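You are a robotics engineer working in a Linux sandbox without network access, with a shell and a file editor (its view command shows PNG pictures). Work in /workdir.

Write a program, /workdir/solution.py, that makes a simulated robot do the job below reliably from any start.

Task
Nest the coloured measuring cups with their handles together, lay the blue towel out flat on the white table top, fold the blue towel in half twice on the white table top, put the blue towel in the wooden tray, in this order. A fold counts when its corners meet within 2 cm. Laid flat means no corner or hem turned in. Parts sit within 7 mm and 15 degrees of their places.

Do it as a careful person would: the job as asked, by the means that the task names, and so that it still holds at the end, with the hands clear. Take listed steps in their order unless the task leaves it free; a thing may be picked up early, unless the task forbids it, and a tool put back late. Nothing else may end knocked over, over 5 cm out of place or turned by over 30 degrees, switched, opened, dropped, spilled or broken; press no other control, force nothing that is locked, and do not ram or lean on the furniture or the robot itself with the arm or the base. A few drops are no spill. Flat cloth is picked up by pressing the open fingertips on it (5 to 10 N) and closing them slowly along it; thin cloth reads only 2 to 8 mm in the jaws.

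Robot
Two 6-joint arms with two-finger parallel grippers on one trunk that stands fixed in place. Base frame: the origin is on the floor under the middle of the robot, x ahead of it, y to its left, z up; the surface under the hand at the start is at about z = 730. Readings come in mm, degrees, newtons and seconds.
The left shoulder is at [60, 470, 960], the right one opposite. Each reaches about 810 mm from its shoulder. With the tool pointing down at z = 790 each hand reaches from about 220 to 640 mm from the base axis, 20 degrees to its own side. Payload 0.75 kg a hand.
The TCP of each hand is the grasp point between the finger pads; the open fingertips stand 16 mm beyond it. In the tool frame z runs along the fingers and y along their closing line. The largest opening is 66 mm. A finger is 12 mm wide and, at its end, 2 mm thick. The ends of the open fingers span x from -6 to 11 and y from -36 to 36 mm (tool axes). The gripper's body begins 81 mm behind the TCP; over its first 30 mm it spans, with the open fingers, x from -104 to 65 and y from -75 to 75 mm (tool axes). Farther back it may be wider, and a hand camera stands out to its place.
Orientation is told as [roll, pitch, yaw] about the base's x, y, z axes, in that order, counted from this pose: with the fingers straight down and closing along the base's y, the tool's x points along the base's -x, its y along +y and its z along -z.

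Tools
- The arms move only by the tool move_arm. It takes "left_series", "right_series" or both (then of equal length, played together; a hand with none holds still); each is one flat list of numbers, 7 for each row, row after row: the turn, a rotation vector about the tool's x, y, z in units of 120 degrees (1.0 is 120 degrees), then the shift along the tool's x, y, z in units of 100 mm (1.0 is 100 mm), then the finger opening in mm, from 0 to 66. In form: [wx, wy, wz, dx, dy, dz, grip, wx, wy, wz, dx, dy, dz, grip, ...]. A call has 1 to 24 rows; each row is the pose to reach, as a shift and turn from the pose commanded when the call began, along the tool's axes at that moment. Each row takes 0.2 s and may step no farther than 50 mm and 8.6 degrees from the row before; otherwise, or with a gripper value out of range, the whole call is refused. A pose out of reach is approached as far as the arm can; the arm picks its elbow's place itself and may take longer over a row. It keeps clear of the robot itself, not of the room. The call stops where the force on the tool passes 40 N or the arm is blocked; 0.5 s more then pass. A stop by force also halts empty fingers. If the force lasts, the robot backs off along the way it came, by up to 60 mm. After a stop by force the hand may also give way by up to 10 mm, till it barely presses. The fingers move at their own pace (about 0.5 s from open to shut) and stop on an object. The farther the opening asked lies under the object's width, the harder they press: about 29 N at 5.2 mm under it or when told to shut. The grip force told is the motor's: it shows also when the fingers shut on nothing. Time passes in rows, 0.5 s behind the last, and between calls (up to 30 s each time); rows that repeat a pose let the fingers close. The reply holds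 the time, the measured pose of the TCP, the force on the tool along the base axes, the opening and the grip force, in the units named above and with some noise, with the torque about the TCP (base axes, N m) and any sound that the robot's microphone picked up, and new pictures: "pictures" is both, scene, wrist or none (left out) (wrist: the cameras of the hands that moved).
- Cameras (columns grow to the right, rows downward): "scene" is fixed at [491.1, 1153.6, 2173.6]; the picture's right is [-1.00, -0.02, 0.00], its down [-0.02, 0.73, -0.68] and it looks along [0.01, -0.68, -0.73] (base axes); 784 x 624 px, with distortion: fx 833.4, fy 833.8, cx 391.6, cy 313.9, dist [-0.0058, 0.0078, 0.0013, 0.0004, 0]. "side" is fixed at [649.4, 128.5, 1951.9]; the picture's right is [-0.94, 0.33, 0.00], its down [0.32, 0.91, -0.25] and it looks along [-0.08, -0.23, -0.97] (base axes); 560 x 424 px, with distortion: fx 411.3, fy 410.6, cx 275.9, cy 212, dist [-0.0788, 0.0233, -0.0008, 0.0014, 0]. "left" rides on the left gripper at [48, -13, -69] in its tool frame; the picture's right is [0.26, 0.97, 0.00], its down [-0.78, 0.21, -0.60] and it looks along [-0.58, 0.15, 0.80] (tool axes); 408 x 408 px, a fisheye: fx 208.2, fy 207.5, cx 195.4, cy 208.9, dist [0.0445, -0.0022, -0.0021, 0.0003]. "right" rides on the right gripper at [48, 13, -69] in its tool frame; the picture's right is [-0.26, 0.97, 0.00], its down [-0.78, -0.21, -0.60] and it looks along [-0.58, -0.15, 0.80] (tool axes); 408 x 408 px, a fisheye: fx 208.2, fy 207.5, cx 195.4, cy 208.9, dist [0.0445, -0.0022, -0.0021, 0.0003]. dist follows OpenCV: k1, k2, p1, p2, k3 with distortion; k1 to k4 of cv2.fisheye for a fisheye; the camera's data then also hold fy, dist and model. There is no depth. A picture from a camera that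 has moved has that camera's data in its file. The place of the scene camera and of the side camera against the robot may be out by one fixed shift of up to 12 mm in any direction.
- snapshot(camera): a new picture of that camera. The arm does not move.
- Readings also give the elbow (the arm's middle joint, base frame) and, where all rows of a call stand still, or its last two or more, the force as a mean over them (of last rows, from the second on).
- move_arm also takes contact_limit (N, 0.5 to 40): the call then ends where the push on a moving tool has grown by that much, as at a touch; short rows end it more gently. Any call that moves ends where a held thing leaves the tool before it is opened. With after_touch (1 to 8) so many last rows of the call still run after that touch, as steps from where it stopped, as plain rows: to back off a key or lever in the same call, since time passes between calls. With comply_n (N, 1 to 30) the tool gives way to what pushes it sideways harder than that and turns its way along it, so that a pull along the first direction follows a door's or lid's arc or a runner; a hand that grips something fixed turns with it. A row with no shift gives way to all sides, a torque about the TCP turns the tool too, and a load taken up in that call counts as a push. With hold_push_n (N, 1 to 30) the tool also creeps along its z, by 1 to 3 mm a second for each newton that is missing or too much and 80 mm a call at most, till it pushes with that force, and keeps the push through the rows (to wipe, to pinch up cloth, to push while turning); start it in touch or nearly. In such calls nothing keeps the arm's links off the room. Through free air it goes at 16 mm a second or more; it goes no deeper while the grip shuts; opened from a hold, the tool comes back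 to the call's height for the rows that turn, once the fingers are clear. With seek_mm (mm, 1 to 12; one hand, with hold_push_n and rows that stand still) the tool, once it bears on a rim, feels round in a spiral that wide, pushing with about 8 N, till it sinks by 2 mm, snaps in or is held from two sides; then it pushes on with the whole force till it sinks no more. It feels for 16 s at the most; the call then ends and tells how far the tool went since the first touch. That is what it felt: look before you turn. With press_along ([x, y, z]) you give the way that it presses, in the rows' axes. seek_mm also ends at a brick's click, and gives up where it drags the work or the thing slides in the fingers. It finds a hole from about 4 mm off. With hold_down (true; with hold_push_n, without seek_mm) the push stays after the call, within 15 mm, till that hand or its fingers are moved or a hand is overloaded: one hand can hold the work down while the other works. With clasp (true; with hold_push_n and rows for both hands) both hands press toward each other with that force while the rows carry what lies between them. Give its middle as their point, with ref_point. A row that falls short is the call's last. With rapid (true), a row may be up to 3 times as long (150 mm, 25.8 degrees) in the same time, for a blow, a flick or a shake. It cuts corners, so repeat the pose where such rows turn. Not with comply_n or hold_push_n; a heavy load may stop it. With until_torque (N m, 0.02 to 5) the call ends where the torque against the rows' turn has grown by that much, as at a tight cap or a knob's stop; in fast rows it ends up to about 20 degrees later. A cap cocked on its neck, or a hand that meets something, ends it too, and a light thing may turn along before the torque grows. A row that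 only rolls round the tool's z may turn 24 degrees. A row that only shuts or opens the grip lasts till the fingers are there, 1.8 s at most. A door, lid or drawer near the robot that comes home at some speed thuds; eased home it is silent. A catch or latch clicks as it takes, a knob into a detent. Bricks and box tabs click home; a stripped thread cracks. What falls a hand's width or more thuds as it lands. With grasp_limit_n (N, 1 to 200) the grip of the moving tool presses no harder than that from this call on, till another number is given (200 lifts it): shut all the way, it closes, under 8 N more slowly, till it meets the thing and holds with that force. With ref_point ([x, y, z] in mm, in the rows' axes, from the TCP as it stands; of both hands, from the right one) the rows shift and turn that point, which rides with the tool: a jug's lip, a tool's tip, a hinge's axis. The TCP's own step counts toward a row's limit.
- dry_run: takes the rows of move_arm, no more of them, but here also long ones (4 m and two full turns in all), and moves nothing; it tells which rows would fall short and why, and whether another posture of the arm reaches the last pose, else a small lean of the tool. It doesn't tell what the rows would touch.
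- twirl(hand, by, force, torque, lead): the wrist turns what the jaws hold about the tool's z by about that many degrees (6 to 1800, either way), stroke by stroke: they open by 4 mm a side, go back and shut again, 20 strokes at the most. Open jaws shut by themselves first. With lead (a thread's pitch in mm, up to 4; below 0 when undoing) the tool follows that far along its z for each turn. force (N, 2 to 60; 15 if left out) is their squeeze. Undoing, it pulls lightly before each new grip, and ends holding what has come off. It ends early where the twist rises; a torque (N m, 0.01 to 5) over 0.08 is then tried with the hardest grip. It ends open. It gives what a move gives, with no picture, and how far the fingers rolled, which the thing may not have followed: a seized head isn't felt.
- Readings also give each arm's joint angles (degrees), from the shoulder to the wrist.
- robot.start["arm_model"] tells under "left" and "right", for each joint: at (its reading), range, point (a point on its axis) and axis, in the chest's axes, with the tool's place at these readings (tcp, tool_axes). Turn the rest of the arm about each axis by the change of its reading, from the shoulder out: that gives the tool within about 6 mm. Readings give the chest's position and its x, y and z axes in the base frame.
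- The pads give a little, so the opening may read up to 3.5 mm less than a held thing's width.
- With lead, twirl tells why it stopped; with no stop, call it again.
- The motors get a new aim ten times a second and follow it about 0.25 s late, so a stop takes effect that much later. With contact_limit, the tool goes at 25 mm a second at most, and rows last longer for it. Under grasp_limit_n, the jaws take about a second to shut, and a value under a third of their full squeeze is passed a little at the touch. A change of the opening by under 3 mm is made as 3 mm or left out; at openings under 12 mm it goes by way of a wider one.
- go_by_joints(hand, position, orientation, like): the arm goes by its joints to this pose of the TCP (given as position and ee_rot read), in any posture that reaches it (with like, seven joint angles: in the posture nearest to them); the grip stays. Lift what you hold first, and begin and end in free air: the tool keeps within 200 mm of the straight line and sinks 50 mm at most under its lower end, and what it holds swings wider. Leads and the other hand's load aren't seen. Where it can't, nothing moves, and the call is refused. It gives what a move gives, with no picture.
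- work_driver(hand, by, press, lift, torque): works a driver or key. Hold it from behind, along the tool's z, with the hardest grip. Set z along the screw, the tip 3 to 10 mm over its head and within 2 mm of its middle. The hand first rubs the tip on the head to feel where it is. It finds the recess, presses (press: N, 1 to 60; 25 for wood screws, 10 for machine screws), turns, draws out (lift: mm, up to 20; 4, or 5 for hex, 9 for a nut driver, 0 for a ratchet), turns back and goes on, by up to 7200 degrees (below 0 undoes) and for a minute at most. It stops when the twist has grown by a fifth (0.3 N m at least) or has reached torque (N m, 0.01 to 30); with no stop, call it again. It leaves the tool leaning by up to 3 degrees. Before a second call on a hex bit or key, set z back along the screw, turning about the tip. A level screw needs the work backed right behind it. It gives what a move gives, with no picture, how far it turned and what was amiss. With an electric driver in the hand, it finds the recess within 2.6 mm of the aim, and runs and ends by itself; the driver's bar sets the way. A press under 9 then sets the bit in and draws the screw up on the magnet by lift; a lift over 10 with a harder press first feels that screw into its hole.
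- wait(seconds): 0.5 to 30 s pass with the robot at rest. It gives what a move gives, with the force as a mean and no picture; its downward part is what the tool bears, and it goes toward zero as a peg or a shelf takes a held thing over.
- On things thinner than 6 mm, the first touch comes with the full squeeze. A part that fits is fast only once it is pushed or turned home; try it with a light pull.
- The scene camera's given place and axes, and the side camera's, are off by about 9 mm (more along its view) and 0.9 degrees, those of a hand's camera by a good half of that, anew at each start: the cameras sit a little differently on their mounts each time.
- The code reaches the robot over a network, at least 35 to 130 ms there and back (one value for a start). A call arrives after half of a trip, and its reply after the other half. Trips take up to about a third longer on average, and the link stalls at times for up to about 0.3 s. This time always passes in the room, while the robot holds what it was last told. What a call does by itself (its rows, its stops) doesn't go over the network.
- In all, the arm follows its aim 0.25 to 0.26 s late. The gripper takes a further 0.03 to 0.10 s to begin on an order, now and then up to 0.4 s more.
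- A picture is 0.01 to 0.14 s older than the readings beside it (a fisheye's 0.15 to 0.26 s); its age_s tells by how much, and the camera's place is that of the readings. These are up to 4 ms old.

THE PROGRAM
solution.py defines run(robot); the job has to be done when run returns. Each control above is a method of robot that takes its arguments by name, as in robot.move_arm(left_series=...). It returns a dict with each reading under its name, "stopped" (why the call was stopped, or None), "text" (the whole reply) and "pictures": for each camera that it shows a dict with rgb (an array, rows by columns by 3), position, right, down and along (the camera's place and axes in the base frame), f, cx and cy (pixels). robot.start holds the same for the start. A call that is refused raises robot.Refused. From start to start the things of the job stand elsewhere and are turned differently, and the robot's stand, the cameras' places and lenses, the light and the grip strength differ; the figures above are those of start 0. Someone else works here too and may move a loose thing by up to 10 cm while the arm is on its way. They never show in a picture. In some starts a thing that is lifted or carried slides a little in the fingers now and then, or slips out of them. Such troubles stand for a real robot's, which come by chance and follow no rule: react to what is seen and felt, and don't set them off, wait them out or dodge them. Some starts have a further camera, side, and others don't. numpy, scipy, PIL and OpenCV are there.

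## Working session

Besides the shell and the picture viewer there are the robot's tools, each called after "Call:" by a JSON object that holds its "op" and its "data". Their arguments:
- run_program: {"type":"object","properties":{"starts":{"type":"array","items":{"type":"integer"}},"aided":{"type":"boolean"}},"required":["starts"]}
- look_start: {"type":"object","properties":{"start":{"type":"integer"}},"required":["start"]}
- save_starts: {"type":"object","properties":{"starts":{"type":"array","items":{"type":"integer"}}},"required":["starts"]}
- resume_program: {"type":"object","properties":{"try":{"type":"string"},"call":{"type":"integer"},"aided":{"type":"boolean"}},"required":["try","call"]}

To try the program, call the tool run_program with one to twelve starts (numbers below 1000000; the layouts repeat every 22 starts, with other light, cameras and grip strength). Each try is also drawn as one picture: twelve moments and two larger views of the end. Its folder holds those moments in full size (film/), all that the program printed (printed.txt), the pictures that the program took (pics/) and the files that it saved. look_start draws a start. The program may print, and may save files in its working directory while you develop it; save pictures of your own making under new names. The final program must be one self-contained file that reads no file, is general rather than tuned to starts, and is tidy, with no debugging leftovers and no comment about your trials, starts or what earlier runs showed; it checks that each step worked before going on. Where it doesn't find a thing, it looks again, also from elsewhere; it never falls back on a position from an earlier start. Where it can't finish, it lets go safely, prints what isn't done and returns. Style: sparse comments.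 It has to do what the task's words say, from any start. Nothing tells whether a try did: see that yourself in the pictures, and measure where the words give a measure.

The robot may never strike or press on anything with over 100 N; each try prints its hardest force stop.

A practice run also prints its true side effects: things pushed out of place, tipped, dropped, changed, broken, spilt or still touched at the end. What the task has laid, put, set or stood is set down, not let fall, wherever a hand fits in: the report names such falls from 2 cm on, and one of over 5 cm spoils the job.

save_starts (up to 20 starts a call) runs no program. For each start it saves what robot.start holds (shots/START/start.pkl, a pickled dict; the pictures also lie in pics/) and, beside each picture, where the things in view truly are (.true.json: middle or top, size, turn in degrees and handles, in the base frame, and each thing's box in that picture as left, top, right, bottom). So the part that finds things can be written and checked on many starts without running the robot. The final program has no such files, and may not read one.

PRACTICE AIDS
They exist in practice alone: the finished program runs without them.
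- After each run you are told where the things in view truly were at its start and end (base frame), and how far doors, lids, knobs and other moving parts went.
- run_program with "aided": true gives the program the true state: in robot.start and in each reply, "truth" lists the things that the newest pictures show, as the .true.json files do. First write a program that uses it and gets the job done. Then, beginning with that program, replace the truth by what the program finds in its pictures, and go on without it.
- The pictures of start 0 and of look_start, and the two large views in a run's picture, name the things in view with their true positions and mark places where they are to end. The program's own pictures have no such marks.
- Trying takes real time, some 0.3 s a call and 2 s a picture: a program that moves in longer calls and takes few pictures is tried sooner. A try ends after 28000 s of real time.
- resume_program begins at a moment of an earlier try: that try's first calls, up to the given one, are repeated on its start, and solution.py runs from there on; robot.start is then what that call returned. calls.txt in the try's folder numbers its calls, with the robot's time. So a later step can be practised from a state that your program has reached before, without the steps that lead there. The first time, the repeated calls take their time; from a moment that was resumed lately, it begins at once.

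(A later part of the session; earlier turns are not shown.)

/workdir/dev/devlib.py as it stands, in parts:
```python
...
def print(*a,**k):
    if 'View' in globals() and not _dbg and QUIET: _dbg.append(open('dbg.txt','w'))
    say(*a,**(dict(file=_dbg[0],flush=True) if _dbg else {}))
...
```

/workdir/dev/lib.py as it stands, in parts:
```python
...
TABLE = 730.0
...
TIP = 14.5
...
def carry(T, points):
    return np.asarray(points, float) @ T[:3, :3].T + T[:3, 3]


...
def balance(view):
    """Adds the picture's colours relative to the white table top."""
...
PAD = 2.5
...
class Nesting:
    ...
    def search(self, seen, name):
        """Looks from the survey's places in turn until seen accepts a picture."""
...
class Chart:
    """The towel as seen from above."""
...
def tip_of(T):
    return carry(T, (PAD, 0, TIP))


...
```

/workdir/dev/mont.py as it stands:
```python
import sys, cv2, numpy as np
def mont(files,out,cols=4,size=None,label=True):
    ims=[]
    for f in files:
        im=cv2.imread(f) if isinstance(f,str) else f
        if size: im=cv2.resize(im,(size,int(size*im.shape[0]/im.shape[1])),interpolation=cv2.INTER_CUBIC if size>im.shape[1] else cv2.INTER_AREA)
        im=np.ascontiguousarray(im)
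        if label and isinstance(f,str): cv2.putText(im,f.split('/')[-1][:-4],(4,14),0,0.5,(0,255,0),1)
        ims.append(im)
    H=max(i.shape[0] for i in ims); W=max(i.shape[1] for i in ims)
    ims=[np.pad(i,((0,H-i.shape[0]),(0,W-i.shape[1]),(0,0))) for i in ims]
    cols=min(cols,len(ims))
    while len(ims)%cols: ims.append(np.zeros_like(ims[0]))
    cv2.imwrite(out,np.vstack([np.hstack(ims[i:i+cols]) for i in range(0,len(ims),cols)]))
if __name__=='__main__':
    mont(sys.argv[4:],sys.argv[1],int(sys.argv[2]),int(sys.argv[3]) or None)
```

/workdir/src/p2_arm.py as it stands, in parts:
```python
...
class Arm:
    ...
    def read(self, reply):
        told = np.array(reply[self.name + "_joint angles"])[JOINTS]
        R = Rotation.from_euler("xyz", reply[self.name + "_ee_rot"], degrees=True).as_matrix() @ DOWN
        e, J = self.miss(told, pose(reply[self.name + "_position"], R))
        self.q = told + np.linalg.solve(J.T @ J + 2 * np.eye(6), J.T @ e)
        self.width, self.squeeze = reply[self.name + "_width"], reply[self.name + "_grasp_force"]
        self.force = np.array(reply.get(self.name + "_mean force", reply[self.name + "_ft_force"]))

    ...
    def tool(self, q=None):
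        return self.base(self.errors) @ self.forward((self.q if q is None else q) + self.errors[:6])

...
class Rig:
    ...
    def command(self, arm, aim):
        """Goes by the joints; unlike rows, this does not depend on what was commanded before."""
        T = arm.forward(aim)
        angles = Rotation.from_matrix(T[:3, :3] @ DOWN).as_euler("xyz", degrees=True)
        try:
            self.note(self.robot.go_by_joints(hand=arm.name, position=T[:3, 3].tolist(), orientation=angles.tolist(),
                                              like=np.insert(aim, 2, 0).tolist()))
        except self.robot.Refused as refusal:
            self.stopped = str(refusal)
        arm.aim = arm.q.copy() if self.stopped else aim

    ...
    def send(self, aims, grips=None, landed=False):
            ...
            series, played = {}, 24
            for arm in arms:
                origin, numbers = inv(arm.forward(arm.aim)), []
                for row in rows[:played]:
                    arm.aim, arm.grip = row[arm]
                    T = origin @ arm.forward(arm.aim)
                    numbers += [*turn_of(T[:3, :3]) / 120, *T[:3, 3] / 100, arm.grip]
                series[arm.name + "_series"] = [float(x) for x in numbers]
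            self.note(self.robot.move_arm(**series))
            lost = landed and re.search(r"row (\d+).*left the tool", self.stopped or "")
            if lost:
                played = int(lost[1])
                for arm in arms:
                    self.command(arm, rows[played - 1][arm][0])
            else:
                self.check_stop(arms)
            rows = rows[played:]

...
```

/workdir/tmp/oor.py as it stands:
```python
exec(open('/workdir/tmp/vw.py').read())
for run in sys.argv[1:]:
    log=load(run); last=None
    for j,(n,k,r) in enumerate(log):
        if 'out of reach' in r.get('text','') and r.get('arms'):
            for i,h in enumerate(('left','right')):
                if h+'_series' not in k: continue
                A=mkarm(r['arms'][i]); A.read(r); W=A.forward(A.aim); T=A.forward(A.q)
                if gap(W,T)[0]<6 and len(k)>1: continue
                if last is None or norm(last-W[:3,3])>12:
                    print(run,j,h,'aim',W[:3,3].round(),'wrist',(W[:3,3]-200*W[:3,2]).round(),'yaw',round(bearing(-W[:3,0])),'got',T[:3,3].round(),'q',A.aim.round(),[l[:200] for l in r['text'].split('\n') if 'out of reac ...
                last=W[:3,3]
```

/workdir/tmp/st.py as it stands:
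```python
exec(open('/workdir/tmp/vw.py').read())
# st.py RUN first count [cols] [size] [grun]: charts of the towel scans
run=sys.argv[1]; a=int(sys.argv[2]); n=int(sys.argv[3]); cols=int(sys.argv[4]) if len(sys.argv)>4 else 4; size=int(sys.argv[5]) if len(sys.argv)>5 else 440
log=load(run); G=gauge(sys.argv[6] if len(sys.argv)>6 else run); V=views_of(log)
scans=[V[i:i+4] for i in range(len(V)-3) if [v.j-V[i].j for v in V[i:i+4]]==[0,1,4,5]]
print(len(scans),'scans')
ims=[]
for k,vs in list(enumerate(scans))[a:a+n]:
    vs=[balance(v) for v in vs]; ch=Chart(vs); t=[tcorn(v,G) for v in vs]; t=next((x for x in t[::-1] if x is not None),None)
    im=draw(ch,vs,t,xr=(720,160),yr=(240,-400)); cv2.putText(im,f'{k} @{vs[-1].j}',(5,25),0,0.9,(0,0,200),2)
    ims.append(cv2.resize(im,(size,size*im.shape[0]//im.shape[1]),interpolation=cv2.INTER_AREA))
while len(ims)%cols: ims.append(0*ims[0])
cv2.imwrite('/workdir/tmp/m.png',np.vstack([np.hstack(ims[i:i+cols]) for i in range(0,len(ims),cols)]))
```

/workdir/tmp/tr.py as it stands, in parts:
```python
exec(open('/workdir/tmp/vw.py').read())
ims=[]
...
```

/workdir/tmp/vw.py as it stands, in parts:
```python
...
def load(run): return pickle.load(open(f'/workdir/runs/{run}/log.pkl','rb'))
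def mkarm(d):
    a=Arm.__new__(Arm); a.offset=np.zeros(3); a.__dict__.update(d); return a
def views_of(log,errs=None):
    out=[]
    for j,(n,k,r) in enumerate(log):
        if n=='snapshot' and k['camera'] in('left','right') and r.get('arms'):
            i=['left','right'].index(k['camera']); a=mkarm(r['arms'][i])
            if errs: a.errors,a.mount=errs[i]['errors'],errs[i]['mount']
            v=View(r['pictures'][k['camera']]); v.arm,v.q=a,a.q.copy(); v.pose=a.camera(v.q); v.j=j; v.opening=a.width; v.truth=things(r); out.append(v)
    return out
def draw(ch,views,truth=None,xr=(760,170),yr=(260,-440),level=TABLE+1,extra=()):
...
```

View /workdir/tmp/m.png

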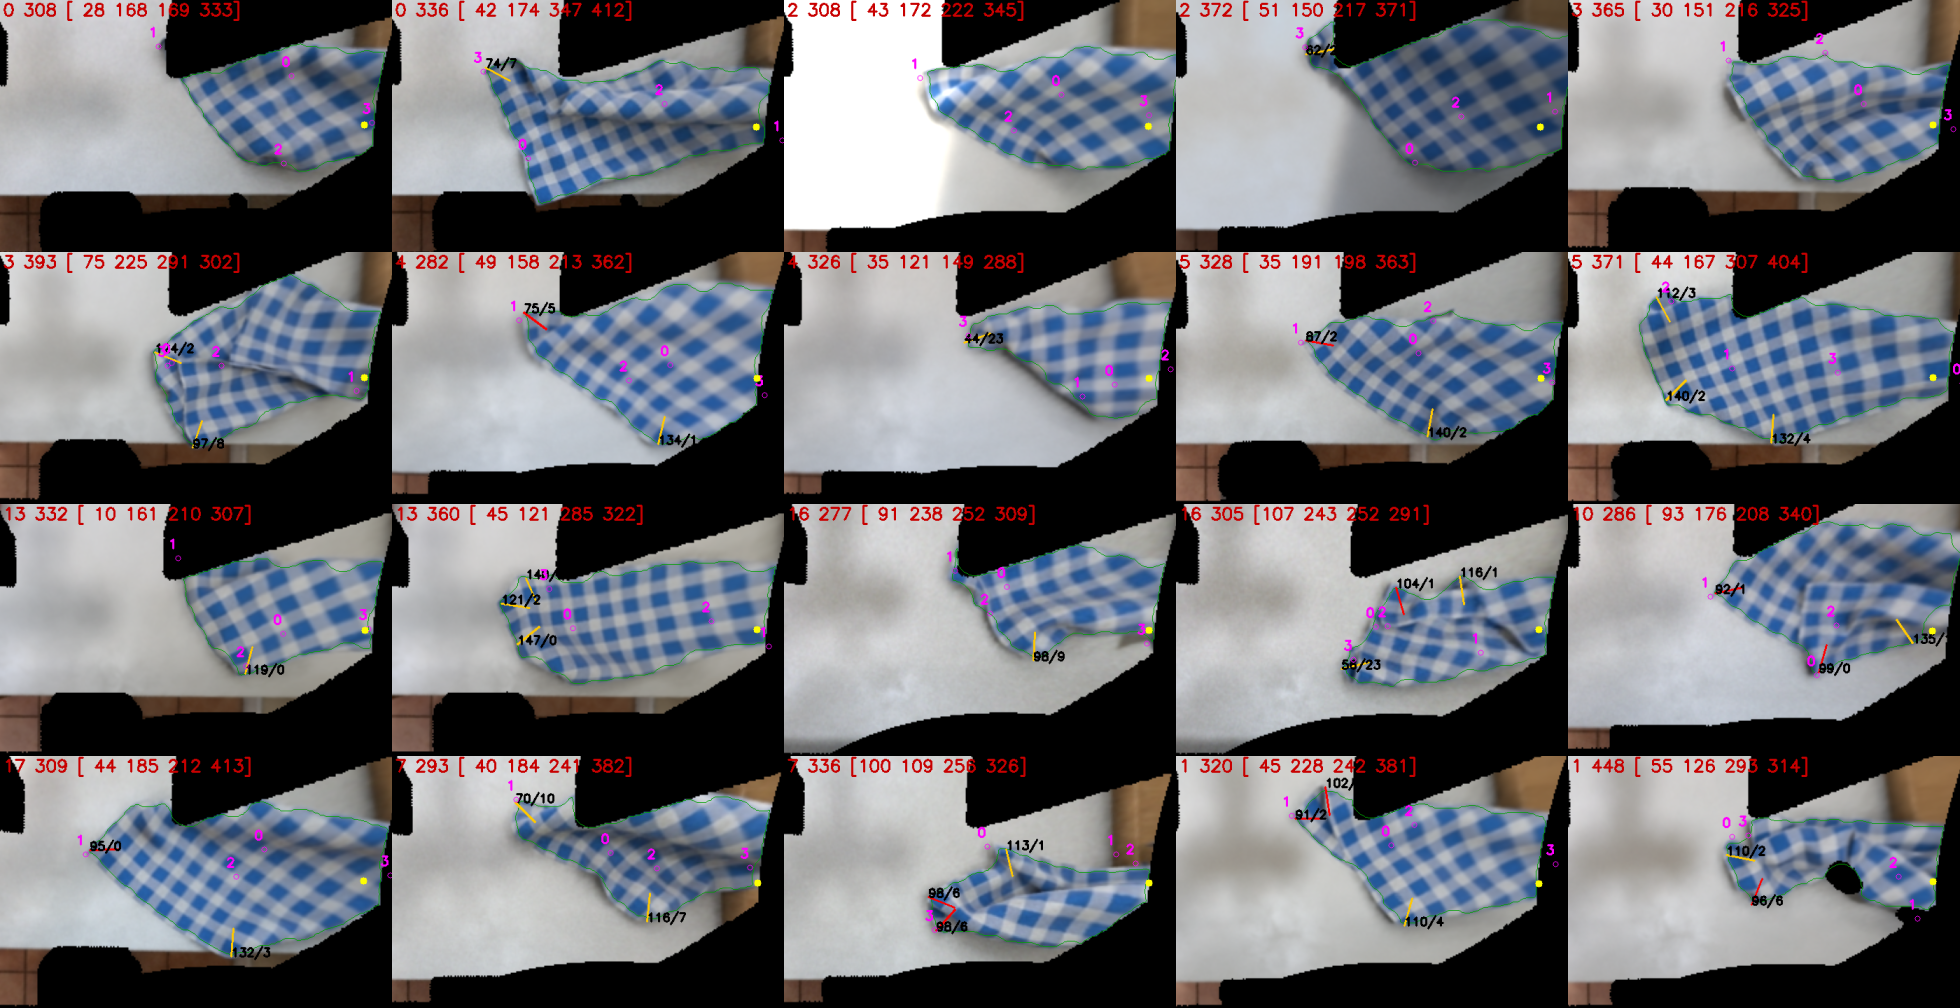

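```bash
cd /workdir; cat > tmp/pin.py <<'EOF'
exec(open('/workdir/tmp/vw.py').read())
import os
ims=[]; tot=0
for run in sys.argv[1:]:
    log=load(run); V=views_of(log); j0=int(re.search(r'## N\S+ (\d+)',open(f'runs/{run}/dbg.txt').read())[1])
    for j,(n,k,r) in enumerate(log):
        if j<j0 or n!='move_arm': continue
        for i,h in enumerate(('left','right')):
            s=k.get(h+'_series')
            if not s or not(s[6]==50 and s[-1]==0 and len(s)>70): continue
            e=j
            while 'left the tool' in (log[e][2].get('stopped') or '') or log[e][0]=='go_by_joints': e+=1
            w=log[e][2][h+'_width']; w2=log[e+1][2][h+'_width'] if log[e+1][0]=='move_arm' and log[e+1][1].get(h+'_series',[1]*7)[-1]==0 else w; tot+=1
            if min(w,w2)>0.8 and not os.environ.get('ALL'): continue
            A=mkarm(log[j-1][2]['arms'][i]); A.read(log[j-1][2]); T=A.tool(); p=tip_of(T)
            vs=[v for v in V if v.j<j][-4:]; vs=[v for v in vs if v.j>=vs[-1].j-5]; vs=[balance(v) for v in vs]
            im=draw(Chart(vs),vs,None,xr=(p[0]+90,p[0]-90),yr=(p[1]+90,p[1]-90),extra=[carry(T,(PAD,y,TIP)) for y in(-25,25)])[:180,:180]
            im=cv2.resize(im,(240,240)); cv2.putText(im,f'{run[9:]} {j} {h[0]} {w} {w2} z{p[2]-TABLE:.0f}',(2,16),0,0.5,(0,0,200),2); ims.append(im)
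print(len(ims),'of',tot); ims=ims[:24]
while len(ims)%8: ims.append(0*ims[0])
cv2.imwrite('/workdir/tmp/m.png',np.vstack([np.hstack(ims[i:i+8]) for i in range(0,len(ims),8)]))
EOF
python3 tmp/pin.py 046_start{0,1,2,3,4,5,6,7,10,13,16,17}
```

```text
16 of 259
```

View /workdir/tmp/m.png

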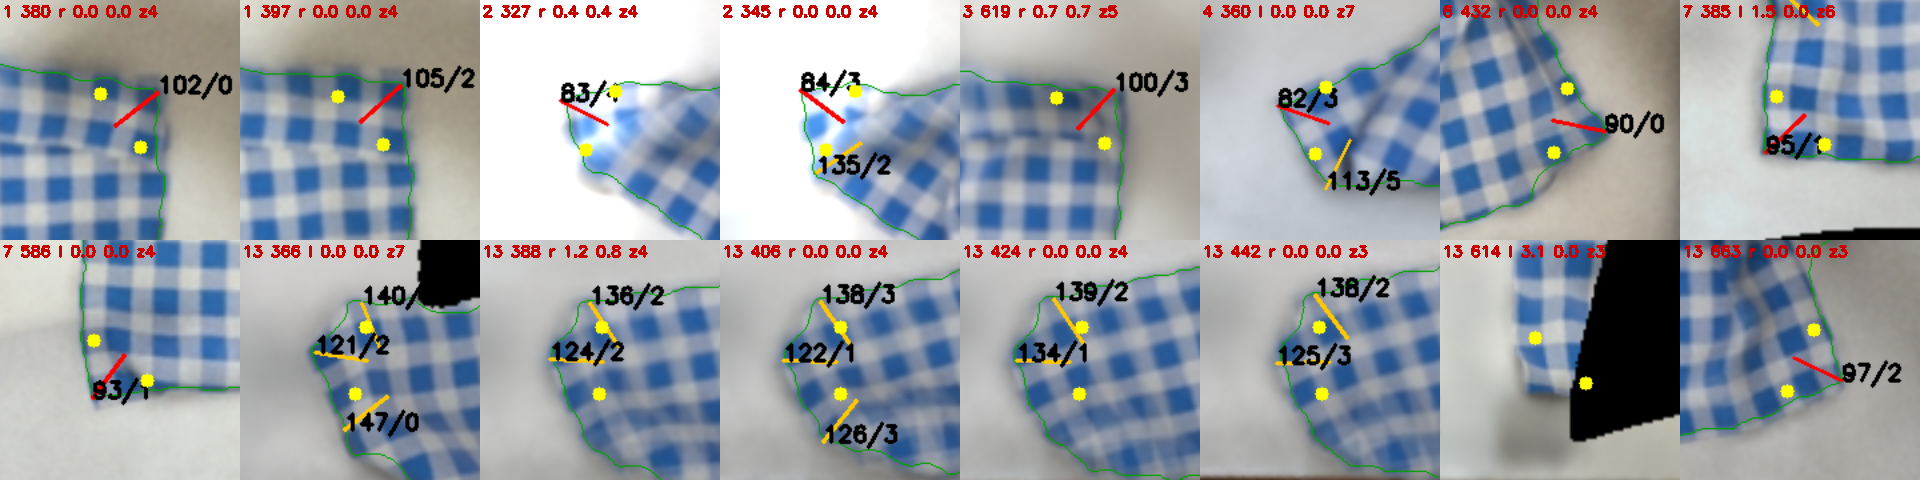

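```bash
cd /workdir; for s in 0 4 6 10 17; do echo "== $s"; awk '/   fold \[/{on=1} on' runs/046_start$s/dbg.txt | sed 's/array//g; s/np.float64//g; s/dict_values//; s/  */ /g' | cut -c1-210; done; python3 tmp/oor.py 046_start4 | cut -c1-330
```

```text
== 0
 fold [422.5 -75.6 730. ] -179 245 ([36, 28])
STOP stopped in row 12 (left hand): the held thing left the tool;
 shut [(2.3, 28.9), (2.1, 28.9)]
 box [284.3 205.3 291.2 204.4] 3.5 [0.89, 0.93, 0.94, 0.94]
## fold1 True (9, 8) 731 1084 open 0.51 top 747.0 sides (9, 295, 8, 294) diag (295, 295) [[537, -256, 732], [528, -255, 732], [573, 37, 731], [580, 35, 733]]
 fold [450.5 -92.6 730. ] 172 167 ([36, 20])
STOP stopped in row 15 (left hand): the held thing left the tool;
## FAILED 737 1111 open 0.42 top 756.0 sides (7, 249, 12, 238) diag (246, 240) [[552, -226, 732], [545, -228, 732], [565, 20, 731], [571, 11, 736]]
wall 2764 pics 128 sim 1111
== 4
 fold [418.9 -50.9 730. ] -179 247 ([20, 36])
## FAILED move stopped: out of reach 608 881 open 0.99 top 738.0 sides (432, 292, 434, 289) diag (525, 519) [[552, 178, 733], [566, -254, 731], [274, -267, 733], [263, 167, 732]]
wall 2222 pics 92 sim 881
== 6
 fold [410.7 -64.6 730. ] 178 243 ([20, 28])
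 shut [(4.6, 5.4), (3.3, 7.3)]
 box [288.7 206.7 295.6 210.7] 14.7 [0.93, 0.92, 0.93, 0.94]
## fold1 False (11, 8) 663 954 open 0.51 top 751.0 sides (11, 294, 8, 293) diag (298, 289) [[562, 44, 734], [571, 38, 732], [519, -251, 737], [520, -246, 731]]
 fold [445.4 -88.6 730. ] 171 171 ([36, 20])
STOP stopped in row 15 (left hand): the held thing left the tool;
 shut [(3.6, 33.1), (10.9, 33.0)]
## FAILED the crease did not come up between the fingers 673 976 open 0.49 top 750.0 sides (16, 280, 8, 291) diag (291, 280) [[555, 43, 735], [565, 31, 733], [525, -246, 738], [522, -246, 731]]
wall 2124 pics 98 sim 976
== 10
 fold [423. -71.5 730. ] 176 248 ([20, 30])
 shut [(3.0, 4.8), (2.6, 4.3)]
 box [287.8 214.7 285.5 214.9] 3.8 [0.91, 0.94, 0.94, 0.93]
## fold1 True (8, 7) 479 666 open 0.51 top 741.0 sides (8, 297, 7, 296) diag (298, 295) [[526, -251, 731], [532, -251, 736], [572, 43, 737], [569, 42, 731]]
 fold [450.7 -90.6 730. ] 172 177 ([36, 22])
STOP stopped in row 15 (right hand): the held thing left the tool
 shut [(3.3, 33.0), (4.0, 33.1)]
 box [217.9 152.2 220.7 143.5] 10.0 [0.9, 0.92, 0.94, 0.88]
## fold2 False 30 500 705 open 0.27 top 753.0 sides (8, 15, 30, 11) diag (20, 17) [[473, -182, 734], [466, -184, 731], [457, -194, 738], [476, -171, 734]]
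 tray 0.72 (([ 466., -546.]), -6)
 scooped 3.0 33.2
 tray 0.62 None
 tray 0.62 None
 tray 0.62 None
 tray 0.62 None
## FAILED the tray is not to be seen 532 760 open 0.3 top 802.0 sides (255, 242, 39, 12) diag (27, 260) [[374, -602, 738], [487, -373, 731], [361, -579, 743], [382, -611, 738]]
wall 1870 pics 86 sim 760
== 17
 fold [425.5 -79.8 730. ] 177 247 ([30, 28])
 shut [(2.2, 32.8), (2.4, 32.7)]
 box [292. 205.2 301.2 213.4] 10.2 [0.93, 0.89, 0.93, 0.93]
## fold1 False (16, 15) 526 740 open 0.51 top 754.0 sides (16, 296, 15, 294) diag (309, 282) [[571, 57, 732], [579, 43, 735], [524, -248, 731], [528, -234, 733]]
 fold [446.7 -89.9 730. ] 169 171 ([36, 20])
STOP stopped in row 11 (right hand): the held thing left the tool
STOP stopped in row 4 (right hand): the held thing left the tool;
 shut [(6.7, 22.1), (3.4, 32.7)]
 box [265.3 98.8 272.2 236.7] 40.6 [0.55, 0.66, 0.81, 0.56]
## fold2 False 271 550 781 open 0.35 top 768.0 sides (246, 42, 168, 203) diag (271, 179) [[590, -4, 733], [447, -204, 731], [405, -202, 734], [389, -35, 731]]
## FAILED bad fold 550 781 open 0.35 top 768.0 sides (246, 42, 168, 203) diag (271, 179) [[590, -4, 733], [447, -204, 731], [405, -202, 734], [389, -35, 731]]
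wall 1451 pics 83 sim 781
046_start4 606 left aim [301. -19. 832.] wrist [ 244.  -39. 1023.] yaw 5 got [298.   6. 832.] q [ 70.  47.  63. -19.  71.  82.] ['left hand out of reach, approached as far as the arm can: row 22 (row 22: the arm would meet the other arm; short by 9.0 mm and 1.0 degrees)', 'right hand out of reach, approached as far as the arm ca
046_start4 606 right aim [505. -35. 841.] wrist [ 387.  -46. 1002.] yaw 174 got [476. -61. 840.] q [  52.   47.   66.  -37.   46. -103.] ['left hand out of reach, approached as far as the arm can: row 22 (row 22: the arm would meet the other arm; short by 9.0 mm and 1.0 degrees)', 'right hand out of reach, approached as far as t
```

```bash
cd /workdir; cat > tmp/sp.py <<'EOF'
import sys,re
for run in sys.argv[1:]:
    L=open(f'runs/{run}/dbg.txt').read().split('\n'); out=[]; cur=None
    for l in L:
        if l.startswith('   lay'): cur=l.split()[1][0]+':'
        elif l.startswith('   trailed'): cur='t:'
        elif 'span' in l and cur: cur+=f"{l.split()[1]}/{float(l.split()[2]):.0f} "
        elif l.startswith('STOP') and cur: cur+='STOP '
        elif l.startswith('##') and cur:
            p=cur.split(':')[1].split(); 
            if p: out.append(cur[0]+':'+' '.join(p[:1]+p[1:][-3:]))
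            cur=None
    print(run[4:],' | '.join(out[:7]))
EOF
python3 tmp/sp.py 046_start{0,1,4,5,7,10,13,17}; python3 tmp/st.py 046_start0 3 8 8 240; cp tmp/m.png tmp/m1.png;  python3 tmp/st.py 046_start2 6 8 8 240; cp tmp/m.png tmp/m2.png; python3 tmp/st.py 046_start4 3 8 8 240; cp tmp/m.png tmp/m3.png; python3 tmp/st.py 046_start7 6 8 8 240; python3 -c "
import cv2,numpy as np
cv2.imwrite('tmp/m.png',np.vstack([cv2.imread(f'tmp/m{k}.png') for k in (1,2,3,'')]))"
```

```text
start0 t:380/-1 434/4 452/4 470/8 | a:307/2 334/2 343/4 352/3 | f:340/1 358/2 367/4 376/9 | f:342/-1 360/2 369/6 378/14 | f:340/-2 358/2 367/6 376/12 | f:342/-2 351/2 360/3 369/9 | f:341/-0 350/2 359/5 368/9
start1 t:347/0 401/4 419/6 437/10 | a:286/-0 313/1 322/2 331/4 | a:317/5 STOP | t:285/-1 375/2 393/3 411/9 | t:STOP 393/6 411/9 STOP | t:328/-0 382/3 400/6 418/10 | t:367/2 421/3 439/4 457/8
start4 t:333/-0 405/4 423/7 441/12 | t:354/2 426/0 444/-0 462/1 | a:296/2 314/4 323/8 332/12 | f:342/-2 351/0 360/4 369/10 | f:340/5 358/6 367/9 STOP | f:340/6 349/12 | f:340/0 349/2 358/6 367/10
start5 t:325/1 379/2 397/7 415/10 | t:404/-0 422/3 440/5 458/9 | a:322/1 331/4 340/8 349/11 | t:282/0 390/6 408/9 STOP | t:275/2 293/5 311/14 | t:362/2 398/5 416/6 434/9 | t:384/1 420/2 438/4 456/6
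start7 t:351/1 369/3 387/6 405/8 | t:306/3 360/4 378/6 396/14 | t:STOP | t:318/-2 372/3 390/7 408/12 | t:332/-1 350/0 368/4 386/10 | t:374/4 410/5 428/6 446/8 | a:306/1 324/3 333/6 342/10
start10 t:304/2 376/3 394/5 412/9 | a:314/3 332/4 341/6 350/10 | f:342/-2 360/2 369/4 378/9 | f:343/2 352/4 361/7 370/12 | f:342/-1 351/-1 360/4 369/9
start13 t:299/2 353/5 371/8 389/12 | t:383/3 419/4 437/6 455/6 | a:308/4 317/5 326/6 335/9 | f:336/-1 354/2 363/7 372/13 | a:306/-2 324/2 333/6 342/12 | a:328/1 355/2 364/3 373/6
start17 t:376/1 430/3 448/5 466/9 | a:304/-2 313/2 322/6 331/10 | a:335/-0 353/1 362/5 371/8 | f:338/-2 347/-1 356/3 365/10 | f:340/-1 349/2 358/3 367/9 | f:342/-5 360/3 369/8 378/14
13 scans
14 scans
10 scans
13 scans
```

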